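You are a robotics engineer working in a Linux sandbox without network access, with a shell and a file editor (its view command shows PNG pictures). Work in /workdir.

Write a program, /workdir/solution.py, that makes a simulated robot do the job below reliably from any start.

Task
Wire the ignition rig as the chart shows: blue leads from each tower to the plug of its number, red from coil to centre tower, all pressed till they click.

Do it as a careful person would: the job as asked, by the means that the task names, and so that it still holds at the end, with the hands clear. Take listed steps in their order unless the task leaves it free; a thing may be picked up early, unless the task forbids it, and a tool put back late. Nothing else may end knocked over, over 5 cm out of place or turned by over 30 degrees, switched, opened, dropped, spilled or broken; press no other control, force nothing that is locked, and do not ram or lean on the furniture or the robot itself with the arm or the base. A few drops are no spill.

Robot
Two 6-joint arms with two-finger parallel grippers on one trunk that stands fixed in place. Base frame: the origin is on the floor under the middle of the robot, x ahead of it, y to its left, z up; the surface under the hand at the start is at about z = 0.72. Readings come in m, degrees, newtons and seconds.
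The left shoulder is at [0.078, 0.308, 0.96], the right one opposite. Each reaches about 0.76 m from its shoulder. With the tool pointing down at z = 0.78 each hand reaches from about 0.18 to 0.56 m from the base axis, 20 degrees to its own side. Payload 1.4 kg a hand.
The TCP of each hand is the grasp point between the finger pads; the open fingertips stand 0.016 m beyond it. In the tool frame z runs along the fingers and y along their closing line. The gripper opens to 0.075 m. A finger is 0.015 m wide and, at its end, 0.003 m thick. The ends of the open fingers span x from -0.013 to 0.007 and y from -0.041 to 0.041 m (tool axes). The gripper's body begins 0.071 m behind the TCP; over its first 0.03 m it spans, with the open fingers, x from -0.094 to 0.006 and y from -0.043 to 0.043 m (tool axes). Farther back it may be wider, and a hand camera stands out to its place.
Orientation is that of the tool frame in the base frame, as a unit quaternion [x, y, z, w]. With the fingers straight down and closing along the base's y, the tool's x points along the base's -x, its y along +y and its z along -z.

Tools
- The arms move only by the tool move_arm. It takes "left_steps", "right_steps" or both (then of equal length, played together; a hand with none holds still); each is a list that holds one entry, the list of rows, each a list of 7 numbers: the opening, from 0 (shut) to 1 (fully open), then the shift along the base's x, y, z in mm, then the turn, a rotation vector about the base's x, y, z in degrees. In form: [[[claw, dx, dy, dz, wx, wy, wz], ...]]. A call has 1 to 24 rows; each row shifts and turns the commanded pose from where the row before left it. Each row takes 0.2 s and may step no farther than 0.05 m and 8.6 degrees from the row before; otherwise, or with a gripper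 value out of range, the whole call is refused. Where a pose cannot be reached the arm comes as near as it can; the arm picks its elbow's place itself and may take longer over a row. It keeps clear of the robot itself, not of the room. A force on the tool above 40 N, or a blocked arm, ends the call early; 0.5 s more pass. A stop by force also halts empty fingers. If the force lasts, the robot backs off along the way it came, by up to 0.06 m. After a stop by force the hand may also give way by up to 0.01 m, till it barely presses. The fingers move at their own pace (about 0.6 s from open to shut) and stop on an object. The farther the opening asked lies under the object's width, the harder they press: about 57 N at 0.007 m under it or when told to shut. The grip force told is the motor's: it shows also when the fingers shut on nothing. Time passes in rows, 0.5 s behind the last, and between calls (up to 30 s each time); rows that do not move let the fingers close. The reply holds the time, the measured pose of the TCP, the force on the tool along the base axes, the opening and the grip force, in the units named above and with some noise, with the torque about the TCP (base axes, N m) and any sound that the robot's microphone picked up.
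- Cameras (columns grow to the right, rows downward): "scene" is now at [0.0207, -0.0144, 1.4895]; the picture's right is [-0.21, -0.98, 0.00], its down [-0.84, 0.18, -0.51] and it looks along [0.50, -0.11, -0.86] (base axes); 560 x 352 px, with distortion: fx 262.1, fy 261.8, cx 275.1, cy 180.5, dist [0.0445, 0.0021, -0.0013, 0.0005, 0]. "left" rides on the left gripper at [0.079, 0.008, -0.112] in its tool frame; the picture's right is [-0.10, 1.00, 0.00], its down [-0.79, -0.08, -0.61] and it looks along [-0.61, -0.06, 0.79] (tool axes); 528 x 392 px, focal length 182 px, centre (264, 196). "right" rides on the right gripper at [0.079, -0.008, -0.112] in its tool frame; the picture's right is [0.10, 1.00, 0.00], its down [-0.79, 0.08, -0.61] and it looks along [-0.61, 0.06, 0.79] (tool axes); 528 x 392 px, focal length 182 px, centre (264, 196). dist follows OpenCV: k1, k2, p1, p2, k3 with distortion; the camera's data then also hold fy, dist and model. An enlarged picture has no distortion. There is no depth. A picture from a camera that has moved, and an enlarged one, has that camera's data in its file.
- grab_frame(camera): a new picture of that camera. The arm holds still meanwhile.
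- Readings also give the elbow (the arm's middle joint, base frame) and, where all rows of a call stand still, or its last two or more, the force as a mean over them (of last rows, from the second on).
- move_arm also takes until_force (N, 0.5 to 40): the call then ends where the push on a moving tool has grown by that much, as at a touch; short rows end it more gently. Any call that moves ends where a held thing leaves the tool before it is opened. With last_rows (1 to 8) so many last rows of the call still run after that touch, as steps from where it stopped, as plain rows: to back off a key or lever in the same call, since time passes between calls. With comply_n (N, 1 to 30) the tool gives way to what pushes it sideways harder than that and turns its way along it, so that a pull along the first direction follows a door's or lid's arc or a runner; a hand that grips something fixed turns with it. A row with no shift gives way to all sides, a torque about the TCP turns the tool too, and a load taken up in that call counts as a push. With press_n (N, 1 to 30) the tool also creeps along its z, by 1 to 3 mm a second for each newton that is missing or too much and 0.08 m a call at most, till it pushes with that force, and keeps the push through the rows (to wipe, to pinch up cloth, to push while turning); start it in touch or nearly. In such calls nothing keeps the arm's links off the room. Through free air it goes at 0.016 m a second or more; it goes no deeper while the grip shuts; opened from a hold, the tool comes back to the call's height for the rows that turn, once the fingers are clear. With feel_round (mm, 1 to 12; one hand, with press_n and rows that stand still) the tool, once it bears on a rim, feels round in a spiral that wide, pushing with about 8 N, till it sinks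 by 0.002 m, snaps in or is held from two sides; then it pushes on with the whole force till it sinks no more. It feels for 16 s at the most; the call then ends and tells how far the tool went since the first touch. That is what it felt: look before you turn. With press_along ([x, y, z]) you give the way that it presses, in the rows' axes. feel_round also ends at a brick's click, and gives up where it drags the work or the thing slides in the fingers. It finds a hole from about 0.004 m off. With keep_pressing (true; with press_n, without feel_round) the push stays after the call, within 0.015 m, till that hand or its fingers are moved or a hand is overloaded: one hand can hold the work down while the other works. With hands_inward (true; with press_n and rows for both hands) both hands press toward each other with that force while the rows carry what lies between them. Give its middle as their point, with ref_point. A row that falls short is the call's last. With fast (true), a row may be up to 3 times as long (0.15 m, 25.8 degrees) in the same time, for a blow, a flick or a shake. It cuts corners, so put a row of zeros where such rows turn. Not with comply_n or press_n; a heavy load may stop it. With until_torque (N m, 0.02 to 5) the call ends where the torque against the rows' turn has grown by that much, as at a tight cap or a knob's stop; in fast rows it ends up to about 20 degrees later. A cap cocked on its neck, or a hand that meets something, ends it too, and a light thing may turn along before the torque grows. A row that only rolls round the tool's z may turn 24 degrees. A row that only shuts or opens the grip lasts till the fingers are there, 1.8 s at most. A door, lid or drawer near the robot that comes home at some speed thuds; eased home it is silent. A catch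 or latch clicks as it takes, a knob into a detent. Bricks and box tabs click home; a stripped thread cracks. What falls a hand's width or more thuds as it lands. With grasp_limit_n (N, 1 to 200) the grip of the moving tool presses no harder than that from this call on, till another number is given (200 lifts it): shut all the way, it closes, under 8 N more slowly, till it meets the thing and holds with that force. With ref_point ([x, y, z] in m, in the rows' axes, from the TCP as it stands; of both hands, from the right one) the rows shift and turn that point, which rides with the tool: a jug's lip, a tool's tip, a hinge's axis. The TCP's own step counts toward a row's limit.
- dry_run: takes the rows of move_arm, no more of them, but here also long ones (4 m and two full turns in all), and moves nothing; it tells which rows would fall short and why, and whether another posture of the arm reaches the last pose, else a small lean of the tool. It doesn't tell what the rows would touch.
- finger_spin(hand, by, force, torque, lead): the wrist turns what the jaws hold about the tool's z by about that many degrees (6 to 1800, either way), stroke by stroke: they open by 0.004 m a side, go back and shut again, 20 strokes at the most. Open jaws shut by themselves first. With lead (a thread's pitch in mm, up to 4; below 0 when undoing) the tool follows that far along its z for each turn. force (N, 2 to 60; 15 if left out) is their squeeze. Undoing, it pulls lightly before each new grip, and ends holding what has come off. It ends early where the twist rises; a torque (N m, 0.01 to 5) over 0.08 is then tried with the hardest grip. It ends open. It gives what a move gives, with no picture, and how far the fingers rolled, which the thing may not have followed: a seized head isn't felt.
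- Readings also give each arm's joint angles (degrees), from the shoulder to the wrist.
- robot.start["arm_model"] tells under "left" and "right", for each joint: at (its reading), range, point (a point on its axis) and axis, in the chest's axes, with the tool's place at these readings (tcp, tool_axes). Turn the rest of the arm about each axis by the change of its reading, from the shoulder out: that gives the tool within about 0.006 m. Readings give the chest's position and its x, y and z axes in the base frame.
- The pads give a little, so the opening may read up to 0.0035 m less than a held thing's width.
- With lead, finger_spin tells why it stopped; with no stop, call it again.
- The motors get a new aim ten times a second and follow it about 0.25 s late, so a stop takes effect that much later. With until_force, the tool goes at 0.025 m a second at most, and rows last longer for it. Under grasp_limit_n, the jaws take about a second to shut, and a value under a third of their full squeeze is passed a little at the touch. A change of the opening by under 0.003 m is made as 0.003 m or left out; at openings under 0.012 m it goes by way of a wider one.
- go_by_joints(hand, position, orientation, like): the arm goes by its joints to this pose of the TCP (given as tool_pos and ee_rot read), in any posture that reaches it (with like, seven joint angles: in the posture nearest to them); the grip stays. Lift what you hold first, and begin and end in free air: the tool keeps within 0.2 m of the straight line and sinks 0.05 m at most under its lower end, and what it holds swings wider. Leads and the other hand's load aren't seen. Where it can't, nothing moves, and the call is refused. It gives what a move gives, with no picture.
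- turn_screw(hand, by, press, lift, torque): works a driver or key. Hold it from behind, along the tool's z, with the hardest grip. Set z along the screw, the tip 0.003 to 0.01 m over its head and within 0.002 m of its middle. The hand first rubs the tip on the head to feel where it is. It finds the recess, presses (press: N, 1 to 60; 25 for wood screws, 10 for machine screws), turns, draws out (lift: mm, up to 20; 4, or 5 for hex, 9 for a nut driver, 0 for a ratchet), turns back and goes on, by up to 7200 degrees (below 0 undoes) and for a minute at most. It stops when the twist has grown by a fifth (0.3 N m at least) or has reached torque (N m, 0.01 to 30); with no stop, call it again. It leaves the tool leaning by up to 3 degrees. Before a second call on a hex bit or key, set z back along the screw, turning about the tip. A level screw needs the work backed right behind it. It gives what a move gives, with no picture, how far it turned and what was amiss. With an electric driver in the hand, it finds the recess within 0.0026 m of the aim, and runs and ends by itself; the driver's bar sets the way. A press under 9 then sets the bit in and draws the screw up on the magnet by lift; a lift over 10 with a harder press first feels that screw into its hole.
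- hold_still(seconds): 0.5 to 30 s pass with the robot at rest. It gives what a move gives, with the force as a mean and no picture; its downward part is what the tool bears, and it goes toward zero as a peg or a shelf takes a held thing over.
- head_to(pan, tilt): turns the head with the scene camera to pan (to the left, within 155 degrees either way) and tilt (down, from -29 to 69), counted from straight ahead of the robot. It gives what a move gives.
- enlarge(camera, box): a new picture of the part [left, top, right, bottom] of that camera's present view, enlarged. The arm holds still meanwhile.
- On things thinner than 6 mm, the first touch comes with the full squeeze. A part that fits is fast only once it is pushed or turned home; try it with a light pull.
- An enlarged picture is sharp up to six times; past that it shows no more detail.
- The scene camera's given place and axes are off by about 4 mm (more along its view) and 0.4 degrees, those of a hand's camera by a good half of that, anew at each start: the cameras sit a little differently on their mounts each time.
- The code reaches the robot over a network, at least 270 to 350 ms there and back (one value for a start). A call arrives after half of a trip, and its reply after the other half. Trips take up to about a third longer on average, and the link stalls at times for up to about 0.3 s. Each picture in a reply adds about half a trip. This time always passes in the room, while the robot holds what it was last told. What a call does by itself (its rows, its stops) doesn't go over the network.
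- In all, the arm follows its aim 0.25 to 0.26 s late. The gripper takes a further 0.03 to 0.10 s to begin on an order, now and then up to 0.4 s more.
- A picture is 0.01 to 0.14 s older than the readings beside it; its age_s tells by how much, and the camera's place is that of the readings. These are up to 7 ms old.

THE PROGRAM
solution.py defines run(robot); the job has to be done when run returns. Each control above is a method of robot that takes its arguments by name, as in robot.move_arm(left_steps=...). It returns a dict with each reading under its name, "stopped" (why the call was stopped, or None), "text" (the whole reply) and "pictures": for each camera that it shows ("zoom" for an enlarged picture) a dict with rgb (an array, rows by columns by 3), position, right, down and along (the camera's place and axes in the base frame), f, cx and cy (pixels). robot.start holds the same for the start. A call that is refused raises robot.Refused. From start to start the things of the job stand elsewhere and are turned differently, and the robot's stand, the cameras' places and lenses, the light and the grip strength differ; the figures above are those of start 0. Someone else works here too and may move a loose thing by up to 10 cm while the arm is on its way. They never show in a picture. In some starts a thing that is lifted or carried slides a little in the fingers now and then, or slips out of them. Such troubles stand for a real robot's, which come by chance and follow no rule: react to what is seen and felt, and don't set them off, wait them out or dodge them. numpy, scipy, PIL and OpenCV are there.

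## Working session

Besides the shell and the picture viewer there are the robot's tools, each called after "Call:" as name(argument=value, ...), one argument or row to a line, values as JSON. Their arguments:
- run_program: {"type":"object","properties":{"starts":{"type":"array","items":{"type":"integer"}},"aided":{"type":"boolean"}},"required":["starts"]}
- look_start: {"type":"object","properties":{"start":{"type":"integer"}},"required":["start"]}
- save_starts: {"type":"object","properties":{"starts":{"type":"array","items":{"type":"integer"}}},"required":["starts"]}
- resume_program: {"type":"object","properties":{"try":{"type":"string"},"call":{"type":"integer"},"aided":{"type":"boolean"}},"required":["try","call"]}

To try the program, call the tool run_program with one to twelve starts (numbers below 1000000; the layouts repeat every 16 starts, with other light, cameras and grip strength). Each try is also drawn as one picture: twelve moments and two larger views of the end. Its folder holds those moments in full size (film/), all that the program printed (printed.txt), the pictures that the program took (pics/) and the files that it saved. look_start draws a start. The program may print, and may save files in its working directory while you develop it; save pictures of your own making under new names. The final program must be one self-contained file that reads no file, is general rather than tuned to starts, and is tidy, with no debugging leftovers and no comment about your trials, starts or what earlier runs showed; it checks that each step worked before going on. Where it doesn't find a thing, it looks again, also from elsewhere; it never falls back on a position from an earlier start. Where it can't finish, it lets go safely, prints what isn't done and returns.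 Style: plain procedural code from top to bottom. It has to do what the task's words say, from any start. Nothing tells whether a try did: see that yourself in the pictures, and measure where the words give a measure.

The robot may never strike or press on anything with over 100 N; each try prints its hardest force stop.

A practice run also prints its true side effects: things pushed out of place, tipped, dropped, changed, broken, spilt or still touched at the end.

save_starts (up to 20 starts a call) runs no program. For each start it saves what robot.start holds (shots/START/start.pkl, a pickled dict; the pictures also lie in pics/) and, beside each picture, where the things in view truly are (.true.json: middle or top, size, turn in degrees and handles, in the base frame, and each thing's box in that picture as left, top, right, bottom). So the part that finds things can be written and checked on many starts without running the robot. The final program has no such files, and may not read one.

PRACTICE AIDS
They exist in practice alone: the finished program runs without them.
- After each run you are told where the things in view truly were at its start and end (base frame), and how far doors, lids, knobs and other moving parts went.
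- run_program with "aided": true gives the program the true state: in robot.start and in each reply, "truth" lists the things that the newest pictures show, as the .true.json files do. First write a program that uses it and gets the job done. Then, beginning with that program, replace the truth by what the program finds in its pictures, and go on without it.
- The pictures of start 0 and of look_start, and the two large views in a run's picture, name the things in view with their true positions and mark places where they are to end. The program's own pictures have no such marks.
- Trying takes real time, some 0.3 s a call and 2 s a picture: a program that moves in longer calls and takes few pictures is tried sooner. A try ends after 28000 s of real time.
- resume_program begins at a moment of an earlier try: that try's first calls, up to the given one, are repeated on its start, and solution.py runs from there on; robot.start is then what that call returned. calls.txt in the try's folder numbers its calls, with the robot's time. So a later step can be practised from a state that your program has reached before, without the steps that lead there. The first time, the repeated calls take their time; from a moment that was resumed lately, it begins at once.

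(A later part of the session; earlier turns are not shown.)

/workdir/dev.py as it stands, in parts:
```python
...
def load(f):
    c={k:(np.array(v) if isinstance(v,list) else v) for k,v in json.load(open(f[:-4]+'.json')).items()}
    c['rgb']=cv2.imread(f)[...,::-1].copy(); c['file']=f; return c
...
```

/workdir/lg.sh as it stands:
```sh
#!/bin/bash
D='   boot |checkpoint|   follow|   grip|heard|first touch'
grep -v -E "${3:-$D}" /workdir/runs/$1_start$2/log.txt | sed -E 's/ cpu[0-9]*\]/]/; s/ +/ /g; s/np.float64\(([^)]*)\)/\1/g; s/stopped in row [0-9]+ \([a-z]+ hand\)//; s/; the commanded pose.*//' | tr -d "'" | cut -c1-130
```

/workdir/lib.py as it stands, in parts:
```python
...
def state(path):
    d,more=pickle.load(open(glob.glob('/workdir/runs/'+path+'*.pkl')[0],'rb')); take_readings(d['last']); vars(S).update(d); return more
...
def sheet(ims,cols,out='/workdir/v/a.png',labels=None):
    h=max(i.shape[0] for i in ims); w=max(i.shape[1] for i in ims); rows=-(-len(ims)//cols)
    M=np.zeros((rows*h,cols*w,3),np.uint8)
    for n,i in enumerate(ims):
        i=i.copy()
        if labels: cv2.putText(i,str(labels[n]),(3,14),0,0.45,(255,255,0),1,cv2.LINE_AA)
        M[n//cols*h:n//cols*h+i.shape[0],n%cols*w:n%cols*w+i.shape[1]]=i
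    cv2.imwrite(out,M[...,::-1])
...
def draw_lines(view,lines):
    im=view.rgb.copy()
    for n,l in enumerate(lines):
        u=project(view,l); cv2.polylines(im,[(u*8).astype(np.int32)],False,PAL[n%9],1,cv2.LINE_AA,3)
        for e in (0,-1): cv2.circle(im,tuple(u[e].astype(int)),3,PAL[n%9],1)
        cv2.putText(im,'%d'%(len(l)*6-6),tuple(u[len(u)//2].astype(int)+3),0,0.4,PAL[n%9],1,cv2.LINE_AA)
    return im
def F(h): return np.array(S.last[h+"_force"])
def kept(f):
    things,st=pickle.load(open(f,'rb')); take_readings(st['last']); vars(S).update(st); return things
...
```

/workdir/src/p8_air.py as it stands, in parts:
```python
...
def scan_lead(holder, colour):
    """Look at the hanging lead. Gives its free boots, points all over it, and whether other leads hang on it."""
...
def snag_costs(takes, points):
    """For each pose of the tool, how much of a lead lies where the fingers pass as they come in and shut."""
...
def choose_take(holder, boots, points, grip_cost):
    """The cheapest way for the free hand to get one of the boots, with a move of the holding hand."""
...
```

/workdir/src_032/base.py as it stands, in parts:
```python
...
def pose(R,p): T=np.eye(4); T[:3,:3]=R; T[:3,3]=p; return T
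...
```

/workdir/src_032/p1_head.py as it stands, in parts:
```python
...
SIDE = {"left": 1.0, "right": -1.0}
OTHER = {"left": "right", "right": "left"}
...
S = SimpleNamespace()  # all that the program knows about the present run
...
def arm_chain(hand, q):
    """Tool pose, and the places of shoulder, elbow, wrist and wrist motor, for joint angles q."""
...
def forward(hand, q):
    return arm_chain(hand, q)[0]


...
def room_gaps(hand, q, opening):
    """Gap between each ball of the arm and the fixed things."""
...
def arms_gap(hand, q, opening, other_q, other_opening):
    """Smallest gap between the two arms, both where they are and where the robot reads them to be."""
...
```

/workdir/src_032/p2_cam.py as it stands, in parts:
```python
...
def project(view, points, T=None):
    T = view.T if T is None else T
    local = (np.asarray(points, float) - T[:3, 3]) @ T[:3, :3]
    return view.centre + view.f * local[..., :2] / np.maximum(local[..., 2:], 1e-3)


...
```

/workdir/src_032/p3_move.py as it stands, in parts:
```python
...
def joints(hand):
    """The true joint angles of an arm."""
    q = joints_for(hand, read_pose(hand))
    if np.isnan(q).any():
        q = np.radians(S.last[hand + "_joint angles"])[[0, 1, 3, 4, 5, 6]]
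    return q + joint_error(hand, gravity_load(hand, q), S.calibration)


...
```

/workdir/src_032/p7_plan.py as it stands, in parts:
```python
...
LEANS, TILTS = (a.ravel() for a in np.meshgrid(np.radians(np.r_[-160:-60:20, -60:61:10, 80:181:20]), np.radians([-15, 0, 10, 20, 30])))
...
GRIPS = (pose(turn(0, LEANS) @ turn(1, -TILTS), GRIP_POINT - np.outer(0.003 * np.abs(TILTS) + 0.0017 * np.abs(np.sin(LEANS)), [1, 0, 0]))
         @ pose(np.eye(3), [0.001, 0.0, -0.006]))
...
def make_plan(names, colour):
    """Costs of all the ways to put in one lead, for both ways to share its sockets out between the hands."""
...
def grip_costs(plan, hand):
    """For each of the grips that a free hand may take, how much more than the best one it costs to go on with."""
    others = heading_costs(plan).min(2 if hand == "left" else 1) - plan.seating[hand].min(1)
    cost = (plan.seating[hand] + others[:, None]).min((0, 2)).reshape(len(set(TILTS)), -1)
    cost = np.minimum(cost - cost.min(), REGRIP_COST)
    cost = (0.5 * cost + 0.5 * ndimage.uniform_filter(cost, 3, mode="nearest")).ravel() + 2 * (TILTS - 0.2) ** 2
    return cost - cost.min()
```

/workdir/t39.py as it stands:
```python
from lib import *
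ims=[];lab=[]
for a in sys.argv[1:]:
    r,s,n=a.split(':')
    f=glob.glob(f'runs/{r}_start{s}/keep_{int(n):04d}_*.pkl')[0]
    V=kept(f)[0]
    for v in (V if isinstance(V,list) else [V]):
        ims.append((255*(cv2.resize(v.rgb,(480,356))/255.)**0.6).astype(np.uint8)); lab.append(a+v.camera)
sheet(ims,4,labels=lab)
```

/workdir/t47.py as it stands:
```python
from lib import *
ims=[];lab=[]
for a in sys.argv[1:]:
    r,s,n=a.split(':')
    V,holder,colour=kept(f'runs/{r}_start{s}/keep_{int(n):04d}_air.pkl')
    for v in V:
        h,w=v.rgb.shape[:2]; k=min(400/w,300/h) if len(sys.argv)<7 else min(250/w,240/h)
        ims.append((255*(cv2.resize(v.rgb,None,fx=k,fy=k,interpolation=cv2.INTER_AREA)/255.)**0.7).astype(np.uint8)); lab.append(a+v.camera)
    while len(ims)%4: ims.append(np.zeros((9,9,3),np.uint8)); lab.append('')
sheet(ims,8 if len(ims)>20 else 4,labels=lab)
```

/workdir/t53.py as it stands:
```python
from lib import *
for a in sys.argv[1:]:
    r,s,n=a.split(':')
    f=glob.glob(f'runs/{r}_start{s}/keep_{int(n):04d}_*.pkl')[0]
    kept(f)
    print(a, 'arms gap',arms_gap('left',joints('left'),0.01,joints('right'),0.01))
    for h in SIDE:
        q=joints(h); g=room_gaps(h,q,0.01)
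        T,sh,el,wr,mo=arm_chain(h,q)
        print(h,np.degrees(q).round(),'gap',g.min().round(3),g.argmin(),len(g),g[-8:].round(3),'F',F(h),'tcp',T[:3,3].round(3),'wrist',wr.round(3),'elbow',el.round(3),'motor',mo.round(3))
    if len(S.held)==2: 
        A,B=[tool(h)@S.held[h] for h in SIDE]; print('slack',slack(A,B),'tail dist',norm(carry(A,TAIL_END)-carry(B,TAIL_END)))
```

```bash
cd /workdir && ./lg.sh 032 4 'checkpoint|   boot |heard|first touch' | awk -F'[][ ]' '$2>=280 && $2<=400' | cut -c1-150; ls runs/032_start4 | grep -E 'keep_0(2[89]|3[0-7])' | tr '\n' ' '
```

```text
[282 584s] follow [0.55 0.78 0.85] [-2.4 -0.2 -0.5] [-0. 1. 0.]
[285 584s] follow [0.57 0.79 0.87] [ 0.1 -0.5 -0.4] [-0. 0. -0.]
[291 595s] closed 0.0101
[294 595s] grip right [0.45 0.65 0.58] [ 0.4 1.5 -0.4] [-1. -1. 2.]
[294 595s] plan cost 2.0
[308 628s] take None
[315 642s] scan [(0.8, 258)] [264] 
[315 642s] take cost 2.4 False [30. 0.]
[318 650s] follow [0.78] [ -2.9 -13.6 2.6] [-10. 2. -5.]
[319 650s] follow [0.79] [-1.3 -1.5 -1.9] [-0. 0. 0.]
[320 655s] {the left forearm leant on something, up to 13 N: }
[321 656s] {the left forearm leant on something, up to 10 N: }
[322 657s] {the left forearm leant on something, up to 10 N: }
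[323 658s] {the left forearm leant on something, up to 10 N: }
[324 659s] {the left forearm leant on something, up to 10 N: }
[325 659s] follow [0.76] [0.3 5. 2.7] [ 7. -3. 11.]
[326 659s] follow [0.77] [-0.1 -0.1 0.1] [-0. 0. 0.]
[327 662s] {the left forearm leant on something, up to 10 N: }
[330 665s] closed 0.0103
[331 665s] grip left [0.64] [ 1.4 -1.8 2.9] [-4. -0. -0.]
[331 665s] plan cost 3.6
[331 665s] take None
[331 665s] waits {left: 0.4, right: 0.3}
[331 665s] way 599 0.012
[331 665s] waits {left: 0.4, right: 0.3}
[331 665s] way 72 0.0
[333 674s] seat left plug 2 {left: 0.0, right: -60.0} cost 3.6 [34. 0. 0.]
[334 674s] grip left [0.62] [-0.1 -0.1 0.3] [-2. -0. -0.]
[335 681s] STOP : the arm was blocked
[335 681s] seat failed True False [array([ 2., 3., -1.]), array([-2., 3., -1.])]
[335 681s] waits {left: 0.2, right: 0.4}
[337 683s] seat right plug 2 {left: 0.0, right: -30.0} cost 7.6 [-59. 16. -9.]
[339 683s] grip right [0.49 0.07] [ 1.1 1. -0.3] [-6. 1. 2.]
[343 688s] hover [ 8.3 -76. -15.7] [ 1. 3. -4.] q3 75
[344 688s] pin [-219.7 -304. 636.7] read [-219.7 -304. 636.7] 0.0 0.77
[370 732s] STOP : the force on the tool passed its limit at 50 N (the readings are fro
[370 732s] ENTER False
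[371 734s] pull 0 505.3 [-3. 11. 2.] 0.0093
[375 736s] grip right [0.57 0.44] [-0.8 0.4 1.6] [-5. 1. -4.]
[375 736s] seat failed True False [array([-5., 10., -5.]), array([ 2., -8., 0.])]
[375 736s] waits {left: 0.3, right: 0.4}
[375 736s] way 276 0.005
[378 746s] seat right plug 2 {left: 0.0, right: -60.0} cost 10.8 [-48. 13. -7.]
[380 746s] grip right [0.56 0.57] [0.1 0.3 1. ] [-2. 1. 0.]
[383 752s] hover [ -46.9 -128.7 44.1] [-4. 11. -5.] q3 85
[384 752s] pin [ -77.9 -459.9 444.7] read [ -77.9 -459.9 444.7] 0.0 0.66
keep_0282_hand.pkl keep_0285_hand.pkl keep_0294_hand.pkl keep_0315_air.pkl keep_0318_hand.pkl keep_0319_hand.pkl keep_0325_hand.pkl keep_0326_hand.pkl keep_0331_hand.pkl keep_0334_hand.pkl keep_0335_blocked.pkl keep_0339_hand.pkl keep_0344_pin.pkl keep_0375_hand.pkl 
```

```bash
cd /workdir && sed -i '$d' t53.py && sed -i '$d' t53.py && sed -i '$d' t53.py && python3 t53.py 032:4:319 032:4:325 032:4:334 032:4:335 032:4:339 032:4:344 032:4:375; ls runs/032_start4 runs/032_start4/film | head -40; grep -n -E '^ *(32[0-2]|33[2-9]|34[0-5]) ' runs/032_start4/calls.txt | cut -c1-200
```

```text
032:4:319 arms gap 0.22125507355846757
032:4:325 arms gap 0.032814257854584764
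032:4:334 arms gap 0.03360327151917568
032:4:335 arms gap 0.1479169962517766
032:4:339 arms gap 0.15448975959215386
032:4:344 arms gap 0.1538689524215627
032:4:375 arms gap 0.2208220376210458
runs/032_start4:
calls.txt
ck_0049.pkl
ck_0138.pkl
ck_0176.pkl
ck_0196.pkl
ck_0226.pkl
ck_0235.pkl
ck_0308.pkl
ck_0331.pkl
ck_0335.pkl
ck_0375.pkl
ck_0459.pkl
ck_0460.pkl
film
film.png
keep_0060_pick.pkl
keep_0087_pick.pkl
keep_0106_air.pkl
keep_0115_air.pkl
keep_0120_hand.pkl
keep_0123_hand.pkl
keep_0127_hand.pkl
keep_0134_hand.pkl
keep_0145_air.pkl
keep_0154_air.pkl
keep_0160_hand.pkl
keep_0163_hand.pkl
keep_0169_hand.pkl
keep_0176_hand.pkl
keep_0180_hand.pkl
keep_0182_pin.pkl
keep_0184_pin.pkl
keep_0187_pin.pkl
keep_0198_hand.pkl
keep_0200_pin.pkl
keep_0202_pin.pkl
keep_0205_pin.pkl
keep_0216_hand.pkl
keep_0218_hand.pkl
320:320 655.3 s move_arm
321:321 656.3 s move_arm
322:322 657.3 s move_arm
332:332 673.5 s move_arm
333:333 674.5 s move_arm
334:334 674.9 s enlarge
335:335 680.7 s move_arm
336:336 682.0 s move_arm
337:337 683.0 s move_arm
338:338 683.3 s enlarge
339:339 683.8 s enlarge
340:340 685.1 s move_arm
341:341 686.1 s move_arm
342:342 687.2 s move_arm
343:343 688.2 s move_arm
344:344 688.5 s enlarge
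345:345 691.8 s move_arm
```

```bash
cd /workdir && cat > t53.py <<'E'
from lib import *
for a in sys.argv[1:]:
    r,s,n=a.split(':')
    f=glob.glob(f'runs/{r}_start{s}/keep_{int(n):04d}_*.pkl')[0]
    kept(f)
    print(a, 'arms gap %.3f'%arms_gap('left',joints('left'),0.01,joints('right'),0.01))
    for h in SIDE:
        q=joints(h); g=room_gaps(h,q,0.01)
        T,sh,el,wr,mo=arm_chain(h,q)
        print('  ',h[0],np.degrees(q).round(),np.round(S.last[h+'_joint angles']),'gap',g.min().round(3),g.argmin(),len(g),'F',F(h),'tcp',T[:3,3].round(3),'wrist',wr.round(3),'elbow',el.round(3))
E
python3 t53.py 032:4:319 032:4:325 032:4:334 032:4:335 032:4:339 032:4:344 032:4:375; python3 -c "
from lib import *
kept('runs/032_start4/keep_0335_blocked.pkl'); print(S.last['text']); print(S.calibration[:4], S.chart)"
```

```text
032:4:319 arms gap 0.221
   l [ 32.  -8.  95. -27.  23. -21.] [ 32.  -8.   0.  95. -25.  23. -23.] gap 0.114 48 49 F [ 2.9 -2.9  3.6] tcp [ 0.302 -0.024  1.333] wrist [0.25  0.182 1.294] elbow [0.044 0.31  1.221]
   r [-31. -29.  68.   9.  28.  73.] [ 149.  -30.    0.   68.  -88.  152. -108.] gap 0.103 48 49 F [0.7 1.3 1.1] tcp [ 0.23  -0.209  1.485] wrist [ 0.062 -0.301  1.418] elbow [-0.032 -0.244  1.191]
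032:4:325 arms gap 0.033
   l [ 98.  28.  75. -80. 148. -76.] [ 98.  28.   0.  75. -79. 148. -78.] gap -0.071 43 49 F [6.9 6.9 0.3] tcp [ 0.159 -0.174  1.307] wrist [ 0.005 -0.093  1.195] elbow [0.04  0.157 1.193]
   r [-31. -29.  68.   9.  28.  73.] [ 149.  -30.    0.   68.  -88.  151. -108.] gap 0.103 48 49 F [-0.7  1.1  0.5] tcp [ 0.23  -0.209  1.485] wrist [ 0.063 -0.302  1.418] elbow [-0.031 -0.244  1.191]
032:4:334 arms gap 0.034
   l [ 93.  20.  79. -53. 152. -65.] [ 93.  21.   0.  79. -51. 152. -68.] gap -0.052 43 49 F [-0.9 -8.1  4.7] tcp [ 0.199 -0.171  1.291] wrist [ 0.04  -0.063  1.225] elbow [0.054 0.188 1.207]
   r [-29. -28.  72.   5.  28.  76.] [ 151.  -34.    0.   71.  -88.  152. -106.] gap 0.103 48 49 F [0.6 2.8 0.6] tcp [ 0.241 -0.21   1.477] wrist [ 0.078 -0.31   1.41 ] elbow [-0.032 -0.248  1.192]
032:4:335 arms gap 0.148
   l [ 74.  -3.  94.  -7. 127.  15.] [ 74.  -2.   0.  94.  -6. 127.  14.] gap 0.043 42 49 F [-2.   3.3 -0.8] tcp [ 0.279 -0.128  1.253] wrist [0.132 0.055 1.276] elbow [0.062 0.292 1.224]
   r [-31. -29.  75.   6.  17.  73.] [ 150.  -35.    0.   73.  -91.  162. -110.] gap 0.103 48 49 F [ 1.7  2.9 -1.4] tcp [ 0.234 -0.204  1.446] wrist [ 0.084 -0.314  1.405] elbow [-0.032 -0.246  1.192]
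032:4:339 arms gap 0.154
   l [ 72.  -4.  96.  -6. 126.  19.] [ 72.  -4.   0.  95.  -5. 126.  17.] gap 0.051 42 49 F [-2.3 -6.9  7.1] tcp [ 0.286 -0.118  1.255] wrist [0.137 0.065 1.277] elbow [0.06  0.299 1.223]
   r [-31. -29.  75.   4.  16.  75.] [ 150.  -36.    0.   73.  -90.  163. -109.] gap 0.103 48 49 F [ 1.1  3.1 -3.1] tcp [ 0.231 -0.203  1.445] wrist [ 0.085 -0.315  1.404] elbow [-0.031 -0.245  1.192]
032:4:344 arms gap 0.154
   l [ 72.  -4.  95.  -6. 126.  20.] [ 72.  -4.   0.  95.  -5. 126.  18.] gap 0.051 42 49 F [-2.9 -3.6  5.2] tcp [ 0.285 -0.119  1.255] wrist [0.136 0.065 1.278] elbow [0.06  0.299 1.223]
   r [-31. -29.  75.   3.  16.  75.] [ 150.  -36.    0.   73.  -90.  163. -109.] gap 0.103 48 49 F [ 1.4  2.9 -3.7] tcp [ 0.231 -0.203  1.445] wrist [ 0.085 -0.315  1.404] elbow [-0.031 -0.245  1.191]
032:4:375 arms gap 0.221
   l [ 72.  -3.  96. -12. 114.  27.] [ 72.  -2.   0.  95. -10. 115.  25.] gap 0.049 42 49 F [ 2.5 -8.3  0.1] tcp [ 0.259 -0.154  1.266] wrist [0.138 0.056 1.27 ] elbow [0.063 0.292 1.224]
   r [ -50.   35.   63. -156.   44.  100.] [130. -74.   0.  40.  91. 136. -82.] gap 0.096 48 49 F [-5.4  9.7 -5. ] tcp [ 0.356 -0.424  1.279] wrist [ 0.329 -0.626  1.201] elbow [ 0.169 -0.432  1.176]
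time_s: 680.7
left_tool_pos: [0.2811, -0.1265, 1.248]
left_ee_rot: [0.122, 0.677, -0.319, 0.652]
left_force: [-2.0, 3.3, -0.8]
left_torque: [0.08, -0.03, -0.11]
left_opening: 0.0101
left_grasp_force: 56.8
left_joint angles: [73.7, -2.2, 0.0, 93.9, -5.5, 127.3, 13.5]
left_elbow: [0.063, 0.291, 1.2242]
right_tool_pos: [0.2392, -0.2062, 1.4443]
right_ee_rot: [-0.055, 0.638, 0.5, 0.584]
right_force: [1.7, 2.9, -1.4]
right_torque: [-0.01, -0.08, -0.09]
right_opening: 0.0095
right_grasp_force: 56.9
right_joint angles: [150.0, -35.4, 0.0, 73.1, -91.4, 162.2, -109.5]
right_elbow: [0.175, -0.367, 1.1749]
left joints allow a turn about the tool's z of: [130.0, -100.0]
chest position: [0.0, 0.0, 0.9601]
chest axes: [[1.0, 0.0, 0.0001], [0.0, 1.0, 0.0], [-0.0001, 0.0, 1.0]]
head pan, tilt: [28.1, 56.9]
stops so far: 1
stopped in row 24 (left hand): the arm was blocked; the commanded pose is now the measured one
[ 0.4     0.2047 -0.0007  0.7817] (np.float64(0.2640047761928269), np.float64(-0.037999999999999756), np.float64(0.09710402680330003), np.float64(0.22999999999999982))
```

View /workdir/runs/032_start4/film.png

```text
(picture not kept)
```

```bash
cd /workdir && cat > t62.py <<'E'
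from lib import *
def radial(q):
    a=q[...,1]+q[...,2]-np.pi/2
    return 0.02+0.264*np.sin(q[...,1])+0.245*np.cos(a)+0.06*np.sin(a)+0.074*np.cos(a+q[...,3])
state('032_start4/ck_0308')
q,hands=S.trail; print(hands,len(q))
for k in np.linspace(0,len(q)-1,14).astype(int):
    print(k,np.degrees(q[k,1]).round(),radial(q[k,1]).round(3),forward('right',q[k,1])[:3,3].round(3))
print(S.last['right_joint angles'])
print([(j['range']) for j in pickle.load(open(glob.glob('shots/*/start.pkl')[0],'rb'))['arm_model']['right']['joints']] if 0 else '')
m=pickle.load(open(glob.glob('shots/*/start.pkl')[0],'rb'))['arm_model']['right']; print(m.keys() if isinstance(m,dict) else type(m)); print(str(m)[:900])
# all trails
import collections
low=[]
for f in sorted(glob.glob('runs/032_start*/ck_*.pkl')):
    d,_=pickle.load(open(f,'rb'))
    if 'trail' in d:
        q,hands=d['trail']; low.append((round(min(radial(q[:,k]).min() for k,h in enumerate(SIDE)),3),f[5:]))
print(sorted(low)[:12])
E
python3 t62.py; sed -n 295,309p runs/032_start4/calls.txt | tr '\n' ';'
```

```text
['right'] 720
0 [ 39.  37.  46.  37. 107.  78.] 0.479 [0.548 0.089 1.132]
55 [ 38.   8.  60.  40. 107.  71.] 0.332 [ 0.453 -0.006  1.281]
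110 [ 36.  -8.  52.  44. 107.  65.] 0.187 [ 0.358 -0.101  1.431]
165 [ 32.  -9.  30.  47. 108.  56.] 0.079 [ 0.277 -0.185  1.54 ]
221 [ 31. -18.  36.  50. 113.  40.] 0.029 [ 0.246 -0.233  1.519]
276 [ 31. -25.  40.  53. 118.  24.] -0.016 [ 0.215 -0.281  1.498]
331 [ 29. -31.  44.  56. 123.   9.] -0.055 [ 0.184 -0.328  1.477]
387 [ 23. -36.  46.  59. 128.  -7.] -0.08 [ 0.152 -0.377  1.456]
442 [ 51. -47.  47.  62. 133. -23.] -0.174 [ 0.121 -0.424  1.435]
497 [ 62. -53.  61.  59. 132. -36.] -0.143 [ 0.161 -0.388  1.407]
553 [ 64. -44.  78.  50. 126. -47.] -0.003 [ 0.222 -0.251  1.377]
608 [ 60. -25.  79.  42. 120. -58.] 0.144 [ 0.294 -0.128  1.347]
663 [ 58.  -3.  71.  34. 114. -69.] 0.282 [ 0.366 -0.006  1.316]
719 [ 57.  23.  51.  25. 108. -80.] 0.417 [0.44  0.119 1.284]
[132.8, -23.9, 0.0, 65.2, -88.3, 152.5, -108.8]

dict_keys(['at', 'range', 'point', 'axis', 'slides', 'tcp', 'tool_axes'])
{'at': [29.24, 12.64, 0.0, 87.7, 79.21, 89.63, 28.78], 'range': [[-148.0, 173.0], [-88.0, 118.0], [0.0, 0.0], [2.0, 175.0], [-88.0, 88.0], [2.0, 178.0], [-118.0, 118.0]], 'point': [[0.06, -0.3, -0.0409], [0.0774, -0.2902, 0.0], [0.0774, -0.2902, 0.0], [0.1278, -0.262, 0.2576], [0.3476, -0.139, 0.2727], [0.3825, -0.1195, 0.199], [0.3482, -0.1384, 0.1634]], 'axis': [[0.0, 0.0, 1.0], [-0.4884, 0.8726, 0.0], [0.0, 0.0, 0.0], [-0.4884, 0.8726, 0.0], [-0.4884, 0.8726, 0.0], [-0.8726, -0.4884, -0.0078], [0.0037, 0.0094, -1.0]], 'slides': [False, False, False, False, False, False, False], 'tcp': [0.3047, -0.1376, 0.0322], 'tool_axes': [[-1.0, -0.008, -0.0038], [-0.0081, 0.9999, 0.0094], [0.0037, 0.0094, -1.0]]}
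[(np.float64(-0.187), '032_start4/ck_0308.pkl'), (np.float64(-0.091), '032_start14/ck_0344.pkl'), (np.float64(-0.051), '032_start12/ck_0157.pkl'), (np.float64(0.012), '032_start5/ck_0118.pkl'), (np.float64(0.02), '032_start4/ck_0331.pkl'), (np.float64(0.059), '032_start4/ck_0335.pkl'), (np.float64(0.068), '032_start5/ck_0163.pkl'), (np.float64(0.083), '032_start9/ck_0172.pkl'), (np.float64(0.086), '032_start4/ck_0375.pkl'), (np.float64(0.092), '032_start0/ck_0110.pkl'), (np.float64(0.094), '032_start14/ck_0176.pkl'), (np.float64(0.097), '032_start5/ck_0364.pkl')]
295 597.5 s move_arm;296 599.3 s move_arm;297 605.2 s move_arm;298 609.4 s move_arm;299 610.6 s move_arm;300 611.7 s move_arm;301 612.7 s move_arm;302 613.9 s move_arm;303 614.9 s move_arm;304 616.3 s move_arm;305 621.9 s move_arm;306 626.3 s move_arm;307 627.3 s move_arm;308 628.5 s move_arm;309 632.3 s move_arm;
```

```bash
cd /workdir && ls runs/032_start9 | grep -E 'keep_0(4[3-9]|[5-9]).*(rig|air|pick)' | tr '\n' ' '; ./lg.sh 032 9 'checkpoint|   boot |heard|first touch|follow|push|pin |top ' | awk -F'[][ ]' '$2>=433' | cut -c1-150; python3 t39.py 032:9:642 032:9:654 032:9:676 2>&1 | tail -1
```

```text
keep_0433_rig.pkl keep_0444_pick.pkl keep_0468_air.pkl keep_0501_air.pkl keep_0509_air.pkl keep_0642_rig.pkl keep_0654_pick.pkl keep_0676_air.pkl [433 830s] inspect [36, 252, 294, 294]
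[433 830s] JOB (tower 5, plug 5)
[444 850s] options [(b, 5.7), (b, -1.6), (b, 6.9), (r, 5.2)]
[458 871s] pick [0.0502 0.1596 0.725 ] (left, blue)
[468 896s] scan [(0.77, 132)] [138] 
[468 896s] take cost 1.5 False [ 50. -15.]
[487 923s] closed 0.0099
[490 923s] grip right [0.63 0.49 0.57] [ 2.1 -0.7 -0.1] [-1. -1. 3.]
[490 923s] plan cost 1.7
[494 936s] take None
[501 949s] scan [(0.5, 288)] [294, 6] 
[501 949s] take cost 2.6 True [-40. 0.]
[509 974s] scan [(0.76, 294)] [288, 72] 
[509 974s] take cost 2.0 False [50. 20.]
[529 1005s] closed 0.0106
[530 1005s] grip left [0.63] [-3.8 -0.5 -0.8] [-4. -1. 2.]
[530 1005s] plan cost 3.4
[530 1005s] take None
[530 1005s] waits {left: 0.4, right: 0.4}
[530 1005s] way 599 0.085
[530 1005s] waits {left: 0.4, right: 0.5}
[531 1016s] seat left plug 5 {left: 70.0, right: 100.0} cost 3.4 [ 53. -18. -11.]
[534 1016s] grip left [0.74 0.48 0.67] [ 0.6 0.6 -0.5] [2. 0. 0.]
[535 1019s] hover [ 0.3 -0.1 -0.1] [-4. 3. 3.] q3 146
[541 1026s] land u -6.2 v 1.1 z -3.6 0.4 brass 0.0 [-4.1 -1.1 -6. ] [ 7. -2. 2.]
[541 1026s] ENTER True
[546 1041s] eased False [ -5.7 -1. -10. ] [1. 3. 7.]
[548 1045s] press plug 5 3.3
[571 1081s] seat right tower 5 {left: 70.0, right: 100.0} cost 2.4 [51. 13. 4.]
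[572 1081s] grip right [0.55] [ 0.8 -0.8 0.3] [5. 1. 2.]
[573 1082s] hover [-0.7 -1.3 -0.7] [ 1. 6. -2.] q3 99
[581 1092s] land u -2.8 v 1.5 z -3.4 0.48 brass 0.0 [-2.4 1.9 -6. ] [-1. -6. 9.]
[581 1092s] ENTER True
[586 1106s] eased False [ -0.4 2.2 -11.3] [-1. -2. 8.]
[588 1109s] press tower 5 0.7
[617 1147s] press tower 5 0.2
[642 1191s] inspect [30, 246, 276, 84, 294, 282]
[642 1191s] JOB (tower 6, plug 6)
[654 1215s] options [(b, 7.0), (b, 13.1), (r, 9.7)]
[665 1232s] pick [0.05 0.22 0.7249] (left, blue)
[676 1262s] scan [] [204, 54, 66, 42] 
[676 1262s] take cost inf
```

```bash
cd /workdir && cat > t63.py <<'E'
from lib import *
ims=[];lab=[]
for a in sys.argv[1:]:
    r,s,n,*ks=a.split(':')
    f=glob.glob(f'runs/{r}_start{s}/keep_{int(n):04d}_*.pkl')[0]
    V=kept(f)[0]
    V=V if isinstance(V,list) else [V]
    for k in (ks or range(len(V))):
        v=V[int(k)]
        ims.append((255*(cv2.resize(v.rgb,(600,int(600*v.rgb.shape[0]/v.rgb.shape[1])))/255.)**0.7).astype(np.uint8)); lab.append(a+v.camera)
sheet(ims,3 if len(ims)>4 else 2,labels=lab)
E
python3 t63.py 032:9:433:0 032:9:642:0 032:9:654:0 032:9:676:3
```

```text
(no output)
```

View /workdir/v/a.png

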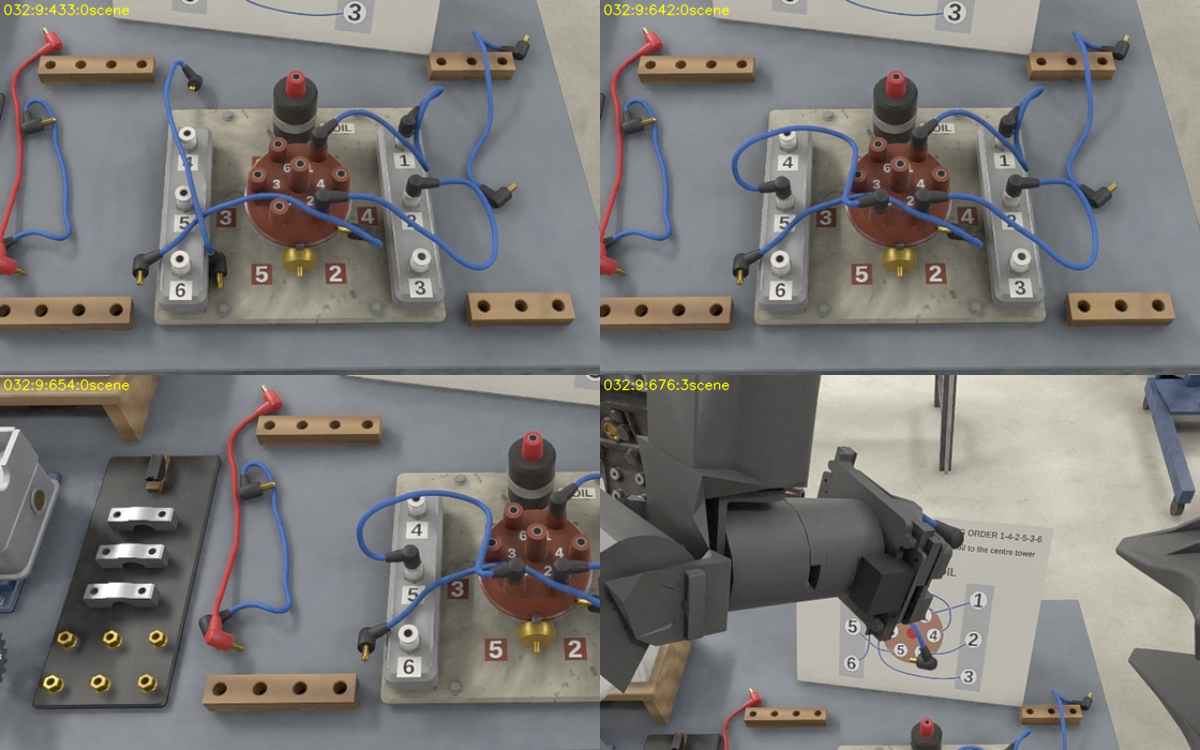

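```bash
cd /workdir && ./lg.sh 032 9 | grep -E 'options|pick|lay|scan' | head -12; ls runs/032_start9 | grep pick | tr '\n' ' '; cat > t58.py <<'E'
from lib import *
ims=[];lab=[]
for a in sys.argv[1:]:
    r,s,n=a.split(':')
    V,found,options=kept(f'runs/{r}_start{s}/keep_{int(n):04d}_pick.pkl')
    v=V[0]; im=draw_lines(v,found['blue']+found['red'])
    for o in options:
        u=project(v,o.pose[:3,3]).astype(int); cv2.circle(im,tuple(u),5,(255,0,0),2); cv2.putText(im,'%.1f'%o.cost,tuple(u+[6,-6]),0,0.55,(0,0,0),2)
    ims.append(im); lab.append(a)
sheet(ims,2 if len(ims)<5 else 3,labels=lab)
E
python3 t58.py $(ls runs/032_start9 | grep pick | head -4 | sed -E 's/keep_0*([0-9]+)_.*/032:9:\1/')
```

```text
[59 156s] options [(b, 5.8), (b, 4.1), (b, 9.2)]
[67 170s] pick [ 0.05 -0.23 0.7249] (right, blue)
[77 193s] scan [(0.57, 282), (0.46, 306), (0.83, 114), (0.52, 306)] [288, 42, 114, 60, 198, 30] tangled
[79 208s] lay down [ 0.04 -0.25 0.76] 107.0 161.0
[95 247s] options [(b, 6.6), (b, 9.2), (b, 4.2), (b, 5.3)]
[104 262s] pick [ 0.14 -0.26 0.725] (right, blue)
[115 291s] scan [(0.82, 306), (0.58, 294)] [312, 6] 
[149 352s] scan [(0.82, 288)] [294, 48, 12, 30] 
[247 526s] options [(b, 0.1), (b, -1.6), (b, -2.4)]
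[261 549s] pick [0.0502 0.0398 0.7248] (left, blue)
[270 570s] scan [(0.79, 126), (0.5, 120)] [132, 126] 
[303 625s] scan [(0.81, 264)] [270] 
keep_0059_pick.pkl keep_0095_pick.pkl keep_0247_pick.pkl keep_0444_pick.pkl keep_0654_pick.pkl 
```

View /workdir/v/a.png

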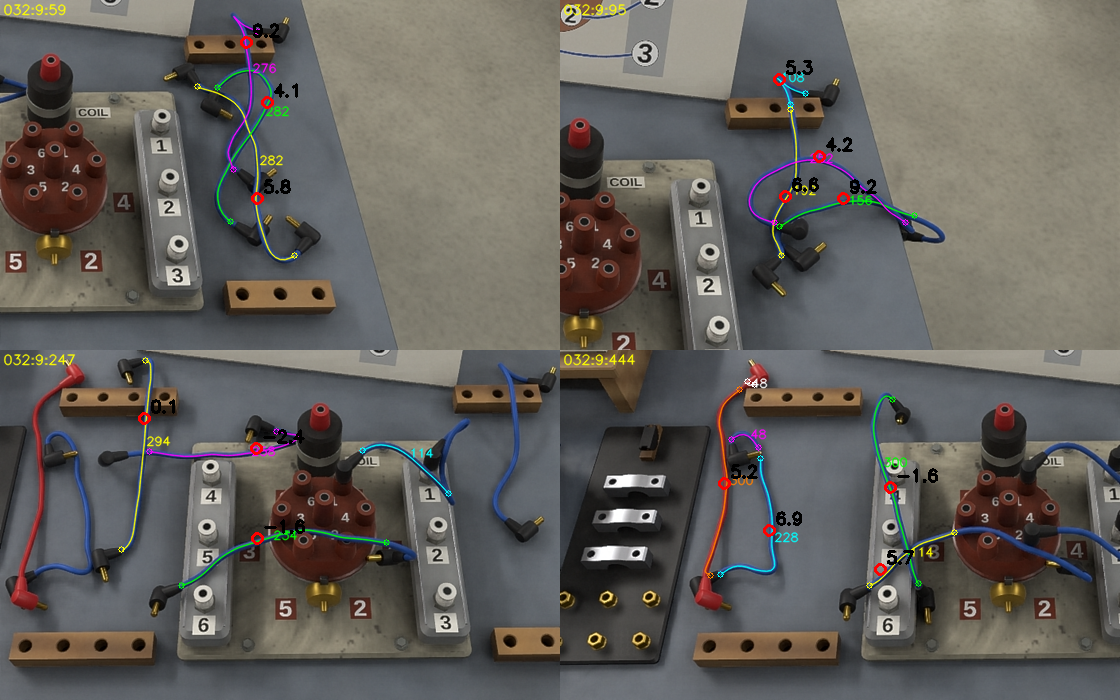

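```bash
cd /workdir && ls runs/032_start13 | grep air | tr '\n' ' '; cat t41.py | head -30; python3 t47.py $(ls runs/032_start13 | grep air | tail -8 | head -3 | sed -E 's/keep_0*([0-9]+)_.*/032:13:\1/'); grep -h thud runs/03[12]_start*/log.txt | head
```

```text
keep_0078_air.pkl keep_0087_air.pkl keep_0095_air.pkl keep_0128_air.pkl keep_0248_air.pkl keep_0256_air.pkl keep_0279_air.pkl keep_0289_air.pkl keep_0298_air.pkl keep_0307_air.pkl keep_0315_air.pkl keep_0324_air.pkl keep_0333_air.pkl keep_0343_air.pkl from lib import *
for f in sorted(glob.glob('runs/020_start*/keep*air.pkl')):
    V,holder,colour=kept(f)
    if len(V)<3: continue
    def views_of_lead(*a): return V
    g=scan_lead.__globals__; g['views_of_lead']=views_of_lead; g['say']=lambda *a:0
    boots,points,tangled=scan_lead(holder,colour)
    plan=make_plan(('tower 4','plug 4'),colour); gc=grip_costs(plan,OTHER[holder])
    t=choose_take(holder,boots,points,gc)
    print(f[9:26],holder,holder in S.held,len(boots),tangled,'cost %.1f'%t.cost,*([t.guessed,np.degrees([LEANS[t.index],TILTS[t.index]]).round(),'grip %.1f snag %.1f'%(gc[t.index],snag_costs(t.boot@GRIPS,points)[t.index]),'least snag',[round((snag_costs(B@GRIPS,points)+gc).min(),1) for B in boots]] if t.cost<99 else []))
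[112 291s cpu14] {heard: thud}
[315 608s cpu46] {heard: thud}
[271 508s cpu32] {heard: thud}
[239 499s cpu39] {heard: thud}
[243 463s cpu30] {heard: thud}
[112 268s cpu14] {heard: thud}
[328 603s cpu42] {heard: thud, thud}
[68 167s cpu4] {heard: thud}
[72 181s cpu4] {heard: thud}
[361 722s cpu54] {heard: thud}
```

View /workdir/v/a.png

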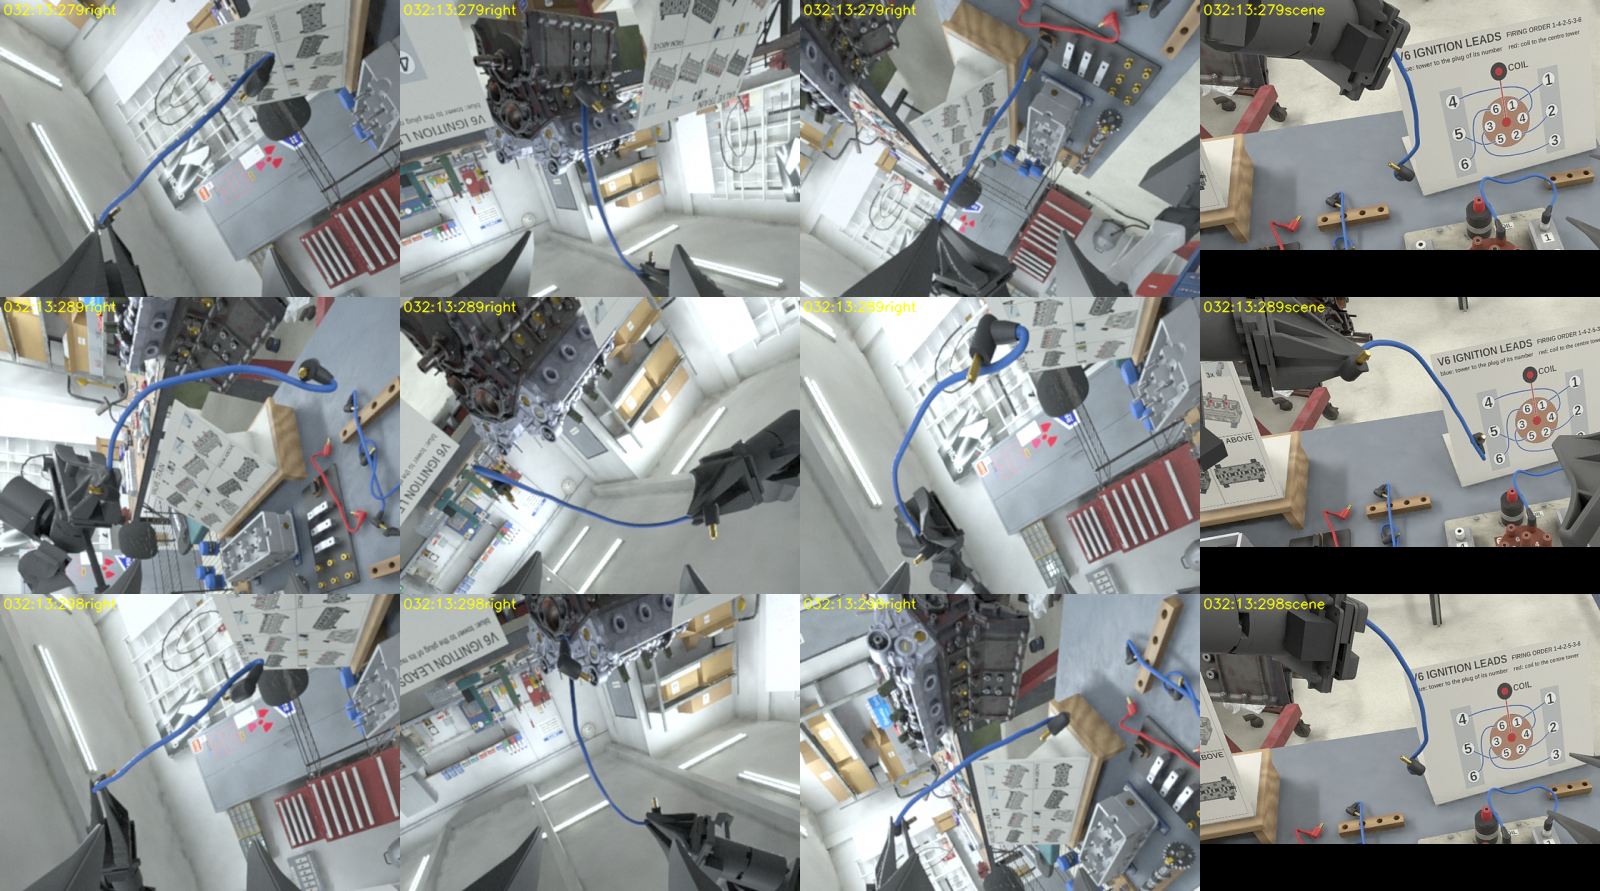

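```bash
cd /workdir && for f in runs/03[12]_start*/log.txt; do grep -v -E 'boot |follow|checkpoint' $f | grep -B1 -A1 thud | cut -c1-70 | sed -E 's/ cpu[0-9]*//' | tr '\n' '|' | sed "s#^#${f:5:12} #"; grep -q thud $f && echo; done; cat > t41.py <<'E'
from lib import *
import lib
for a in sys.argv[2:]:
    r,s,n=a.split(':')
    V,holder,colour=kept(f'runs/{r}_start{s}/keep_{int(n):04d}_air.pkl')
    lib.views_of_lead=lambda *a:V
    boots,points,tangled=scan_lead(holder,colour)[:3]
    j=sys.argv[1]
    plan=make_plan(('tower '+j,'plug '+j),colour); gc=grip_costs(plan,OTHER[holder])
    t=choose_take(holder,boots,points,gc)
    print(a,holder,holder in S.held,len(boots),tangled,'cost %.1f'%t.cost,*([t.guessed,np.degrees([LEANS[t.index],TILTS[t.index]]).round(),'grip %.1f snag %.1f'%(gc[t.index],snag_costs(t.boot@GRIPS,points)[t.index]),'least snag',[round((snag_costs(B@GRIPS,points)+gc).min(),1) for B in boots]] if t.cost<99 else []))
    for B in boots:
        print('  pin',B[:3,2].round(2),'tail',(-B[:3,0]).round(2),'at',B[:3,3].round(2))
        if os.environ.get('V'):
            print(np.degrees(LEANS[:24]).round().astype(int)); print(snag_costs(B@GRIPS,points).reshape(5,-1).round().astype(int)); print(gc.reshape(5,-1).round().astype(int))
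E
V=1 python3 t41.py 2 032:13:289; python3 t41.py 2 032:13:279 032:13:298 032:13:307
```

```text
031_start10/ [111 285s] pick [0.0804 0.2193 0.725 ] left|[112 291s] {heard: thud}|[121 310s] scan [(0.8, 192), (0.85, 54)] [192, 60] |
031_start11/ [314 602s] pick [-0.0095 -0.2296  0.725 ] right|[315 608s] {heard: thud}|[325 630s] scan [(0.79, 270), (0.69, 306)] [276, 108, 60] |
031_start12/ [270 503s] seat failed|[271 508s] {heard: thud}|[274 515s]    seated [0.36]|
031_start13/ [238 494s] pick [-0.0401 -0.1101  0.725 ] right|[239 499s] {heard: thud}|[249 521s] scan [(0.85, 288)] [294] |
031_start14/ [243 463s] STOP : the held thing left the tool; the commanded po|[243 463s] {heard: thud}|[244 466s] take lost|
031_start6/l [111 263s] pick [0.0197 0.1597 0.7253] right|[112 268s] {heard: thud}|[120 285s] scan [(0.78, 150)] [156, 36] |
031_start8/l [325 591s] pick [0.0798 0.2498 0.725 ] left|[328 603s] {heard: thud, thud}|[336 615s] scan [(0.8, 192)] [192, 18] |
031_start9/l [67 162s] pick [ 0.0799 -0.23    0.7249] right|[68 167s] {heard: thud}|[77 186s] scan [(0.52, 306), (0.66, 300)] [312, 6, 312, 6, 36] t|
032_start0/l [71 175s] pick [ 0.11   -0.23    0.7248] (right, blue)|[72 181s] {heard: thud}|[81 198s] scan [(0.71, 306), (0.48, 300)] [312] |
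032_start12/ [357 708s] pick [0.0499 0.0997 0.7257] (left, blue)|[361 722s] {heard: thud}|[367 730s] scan [(0.79, 288), (0.74, 288)] [294, 102, 114, 78, 6|
032_start5/l [71 177s] pick [ 0.0804 -0.1992  0.7253] (right, blue)|[72 182s] {heard: thud}|[82 204s] scan [(0.74, 288)] [294, 24, 54, 60, 30] |--|[91 231s] take cost 0.4 False [30. 10.]|[92 242s] {heard: thud}|[110 261s] closed 0.0111|
032_start9/l [104 262s] pick [ 0.14  -0.26   0.725] (right, blue)|[108 279s] {heard: thud, thud}|[115 291s] scan [(0.82, 306), (0.58, 294)] [312, 6] |
032:13:289 left True 1 False cost 11.2 False [60. 10.] grip 2.1 snag 7.0 least snag [np.float64(0.1)]
  pin [-0.63 -0.31  0.71] tail [-0.66 -0.26 -0.7 ] at [ 0.46 -0.06  1.07]
[-160 -140 -120 -100  -80  -60  -50  -40  -30  -20  -10    0   10   20   30   40   50   60   80  100  120  140  160  180]
[[ 6  7  7  7  7  3  1  0  0  0  0  0  2  4  7  7  7  7  7  7  4  8  9  7]
 [ 7  7  7  7  7  2  1  0  0  0  0  0  1  4  7  7  7  7  7  7  7 11 11  9]
 [ 7  7  7  7  7  2  1  0  0  0  0  0  2  4  7  7  7  7  7  7  9 12 12 11]
 [11  7  7  7  7  2  1  0  0  0  0  1  2  4  7  7  7  7  7  7 12 12 12 12]
 [12 12  7  7  7  2  1  1  1  2  3  3  2  4  7  7  7  7  7 11 12 12 12 12]]
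[[6 6 6 6 4 2 1 1 2 4 5 6 6 5 3 1 2 4 6 6 6 6 6 6]
 [6 6 6 5 3 1 1 1 1 1 2 3 3 2 1 1 1 2 5 6 6 6 6 6]
 [6 6 6 5 3 1 1 0 0 0 0 1 1 0 1 1 1 2 5 6 6 6 6 6]
 [6 6 6 6 4 2 1 0 0 0 0 0 0 0 1 1 2 2 5 6 6 6 6 6]
 [6 6 6 6 4 2 1 1 0 0 0 0 0 0 1 1 2 3 5 6 6 6 6 6]]
032:13:279 left True 1 False cost 10.9 True [120. -15.] grip 6.2 snag 2.8 least snag [np.float64(0.1)]
  pin [0.13 0.64 0.76] tail [ 0.45  0.64 -0.62] at [ 0.47 -0.    1.01]
032:13:298 left True 1 False cost 9.1 False [50. 30.] grip 1.9 snag 7.0 least snag [np.float64(0.1)]
  pin [0.29 0.68 0.67] tail [ 0.57  0.44 -0.69] at [ 0.46 -0.01  1.05]
032:13:307 left True 1 False cost 9.8 False [50. 10.] grip 1.0 snag 7.0 least snag [np.float64(0.1)]
  pin [-0.43 -0.52  0.74] tail [-0.55 -0.5  -0.67] at [ 0.47 -0.03  1.07]
```

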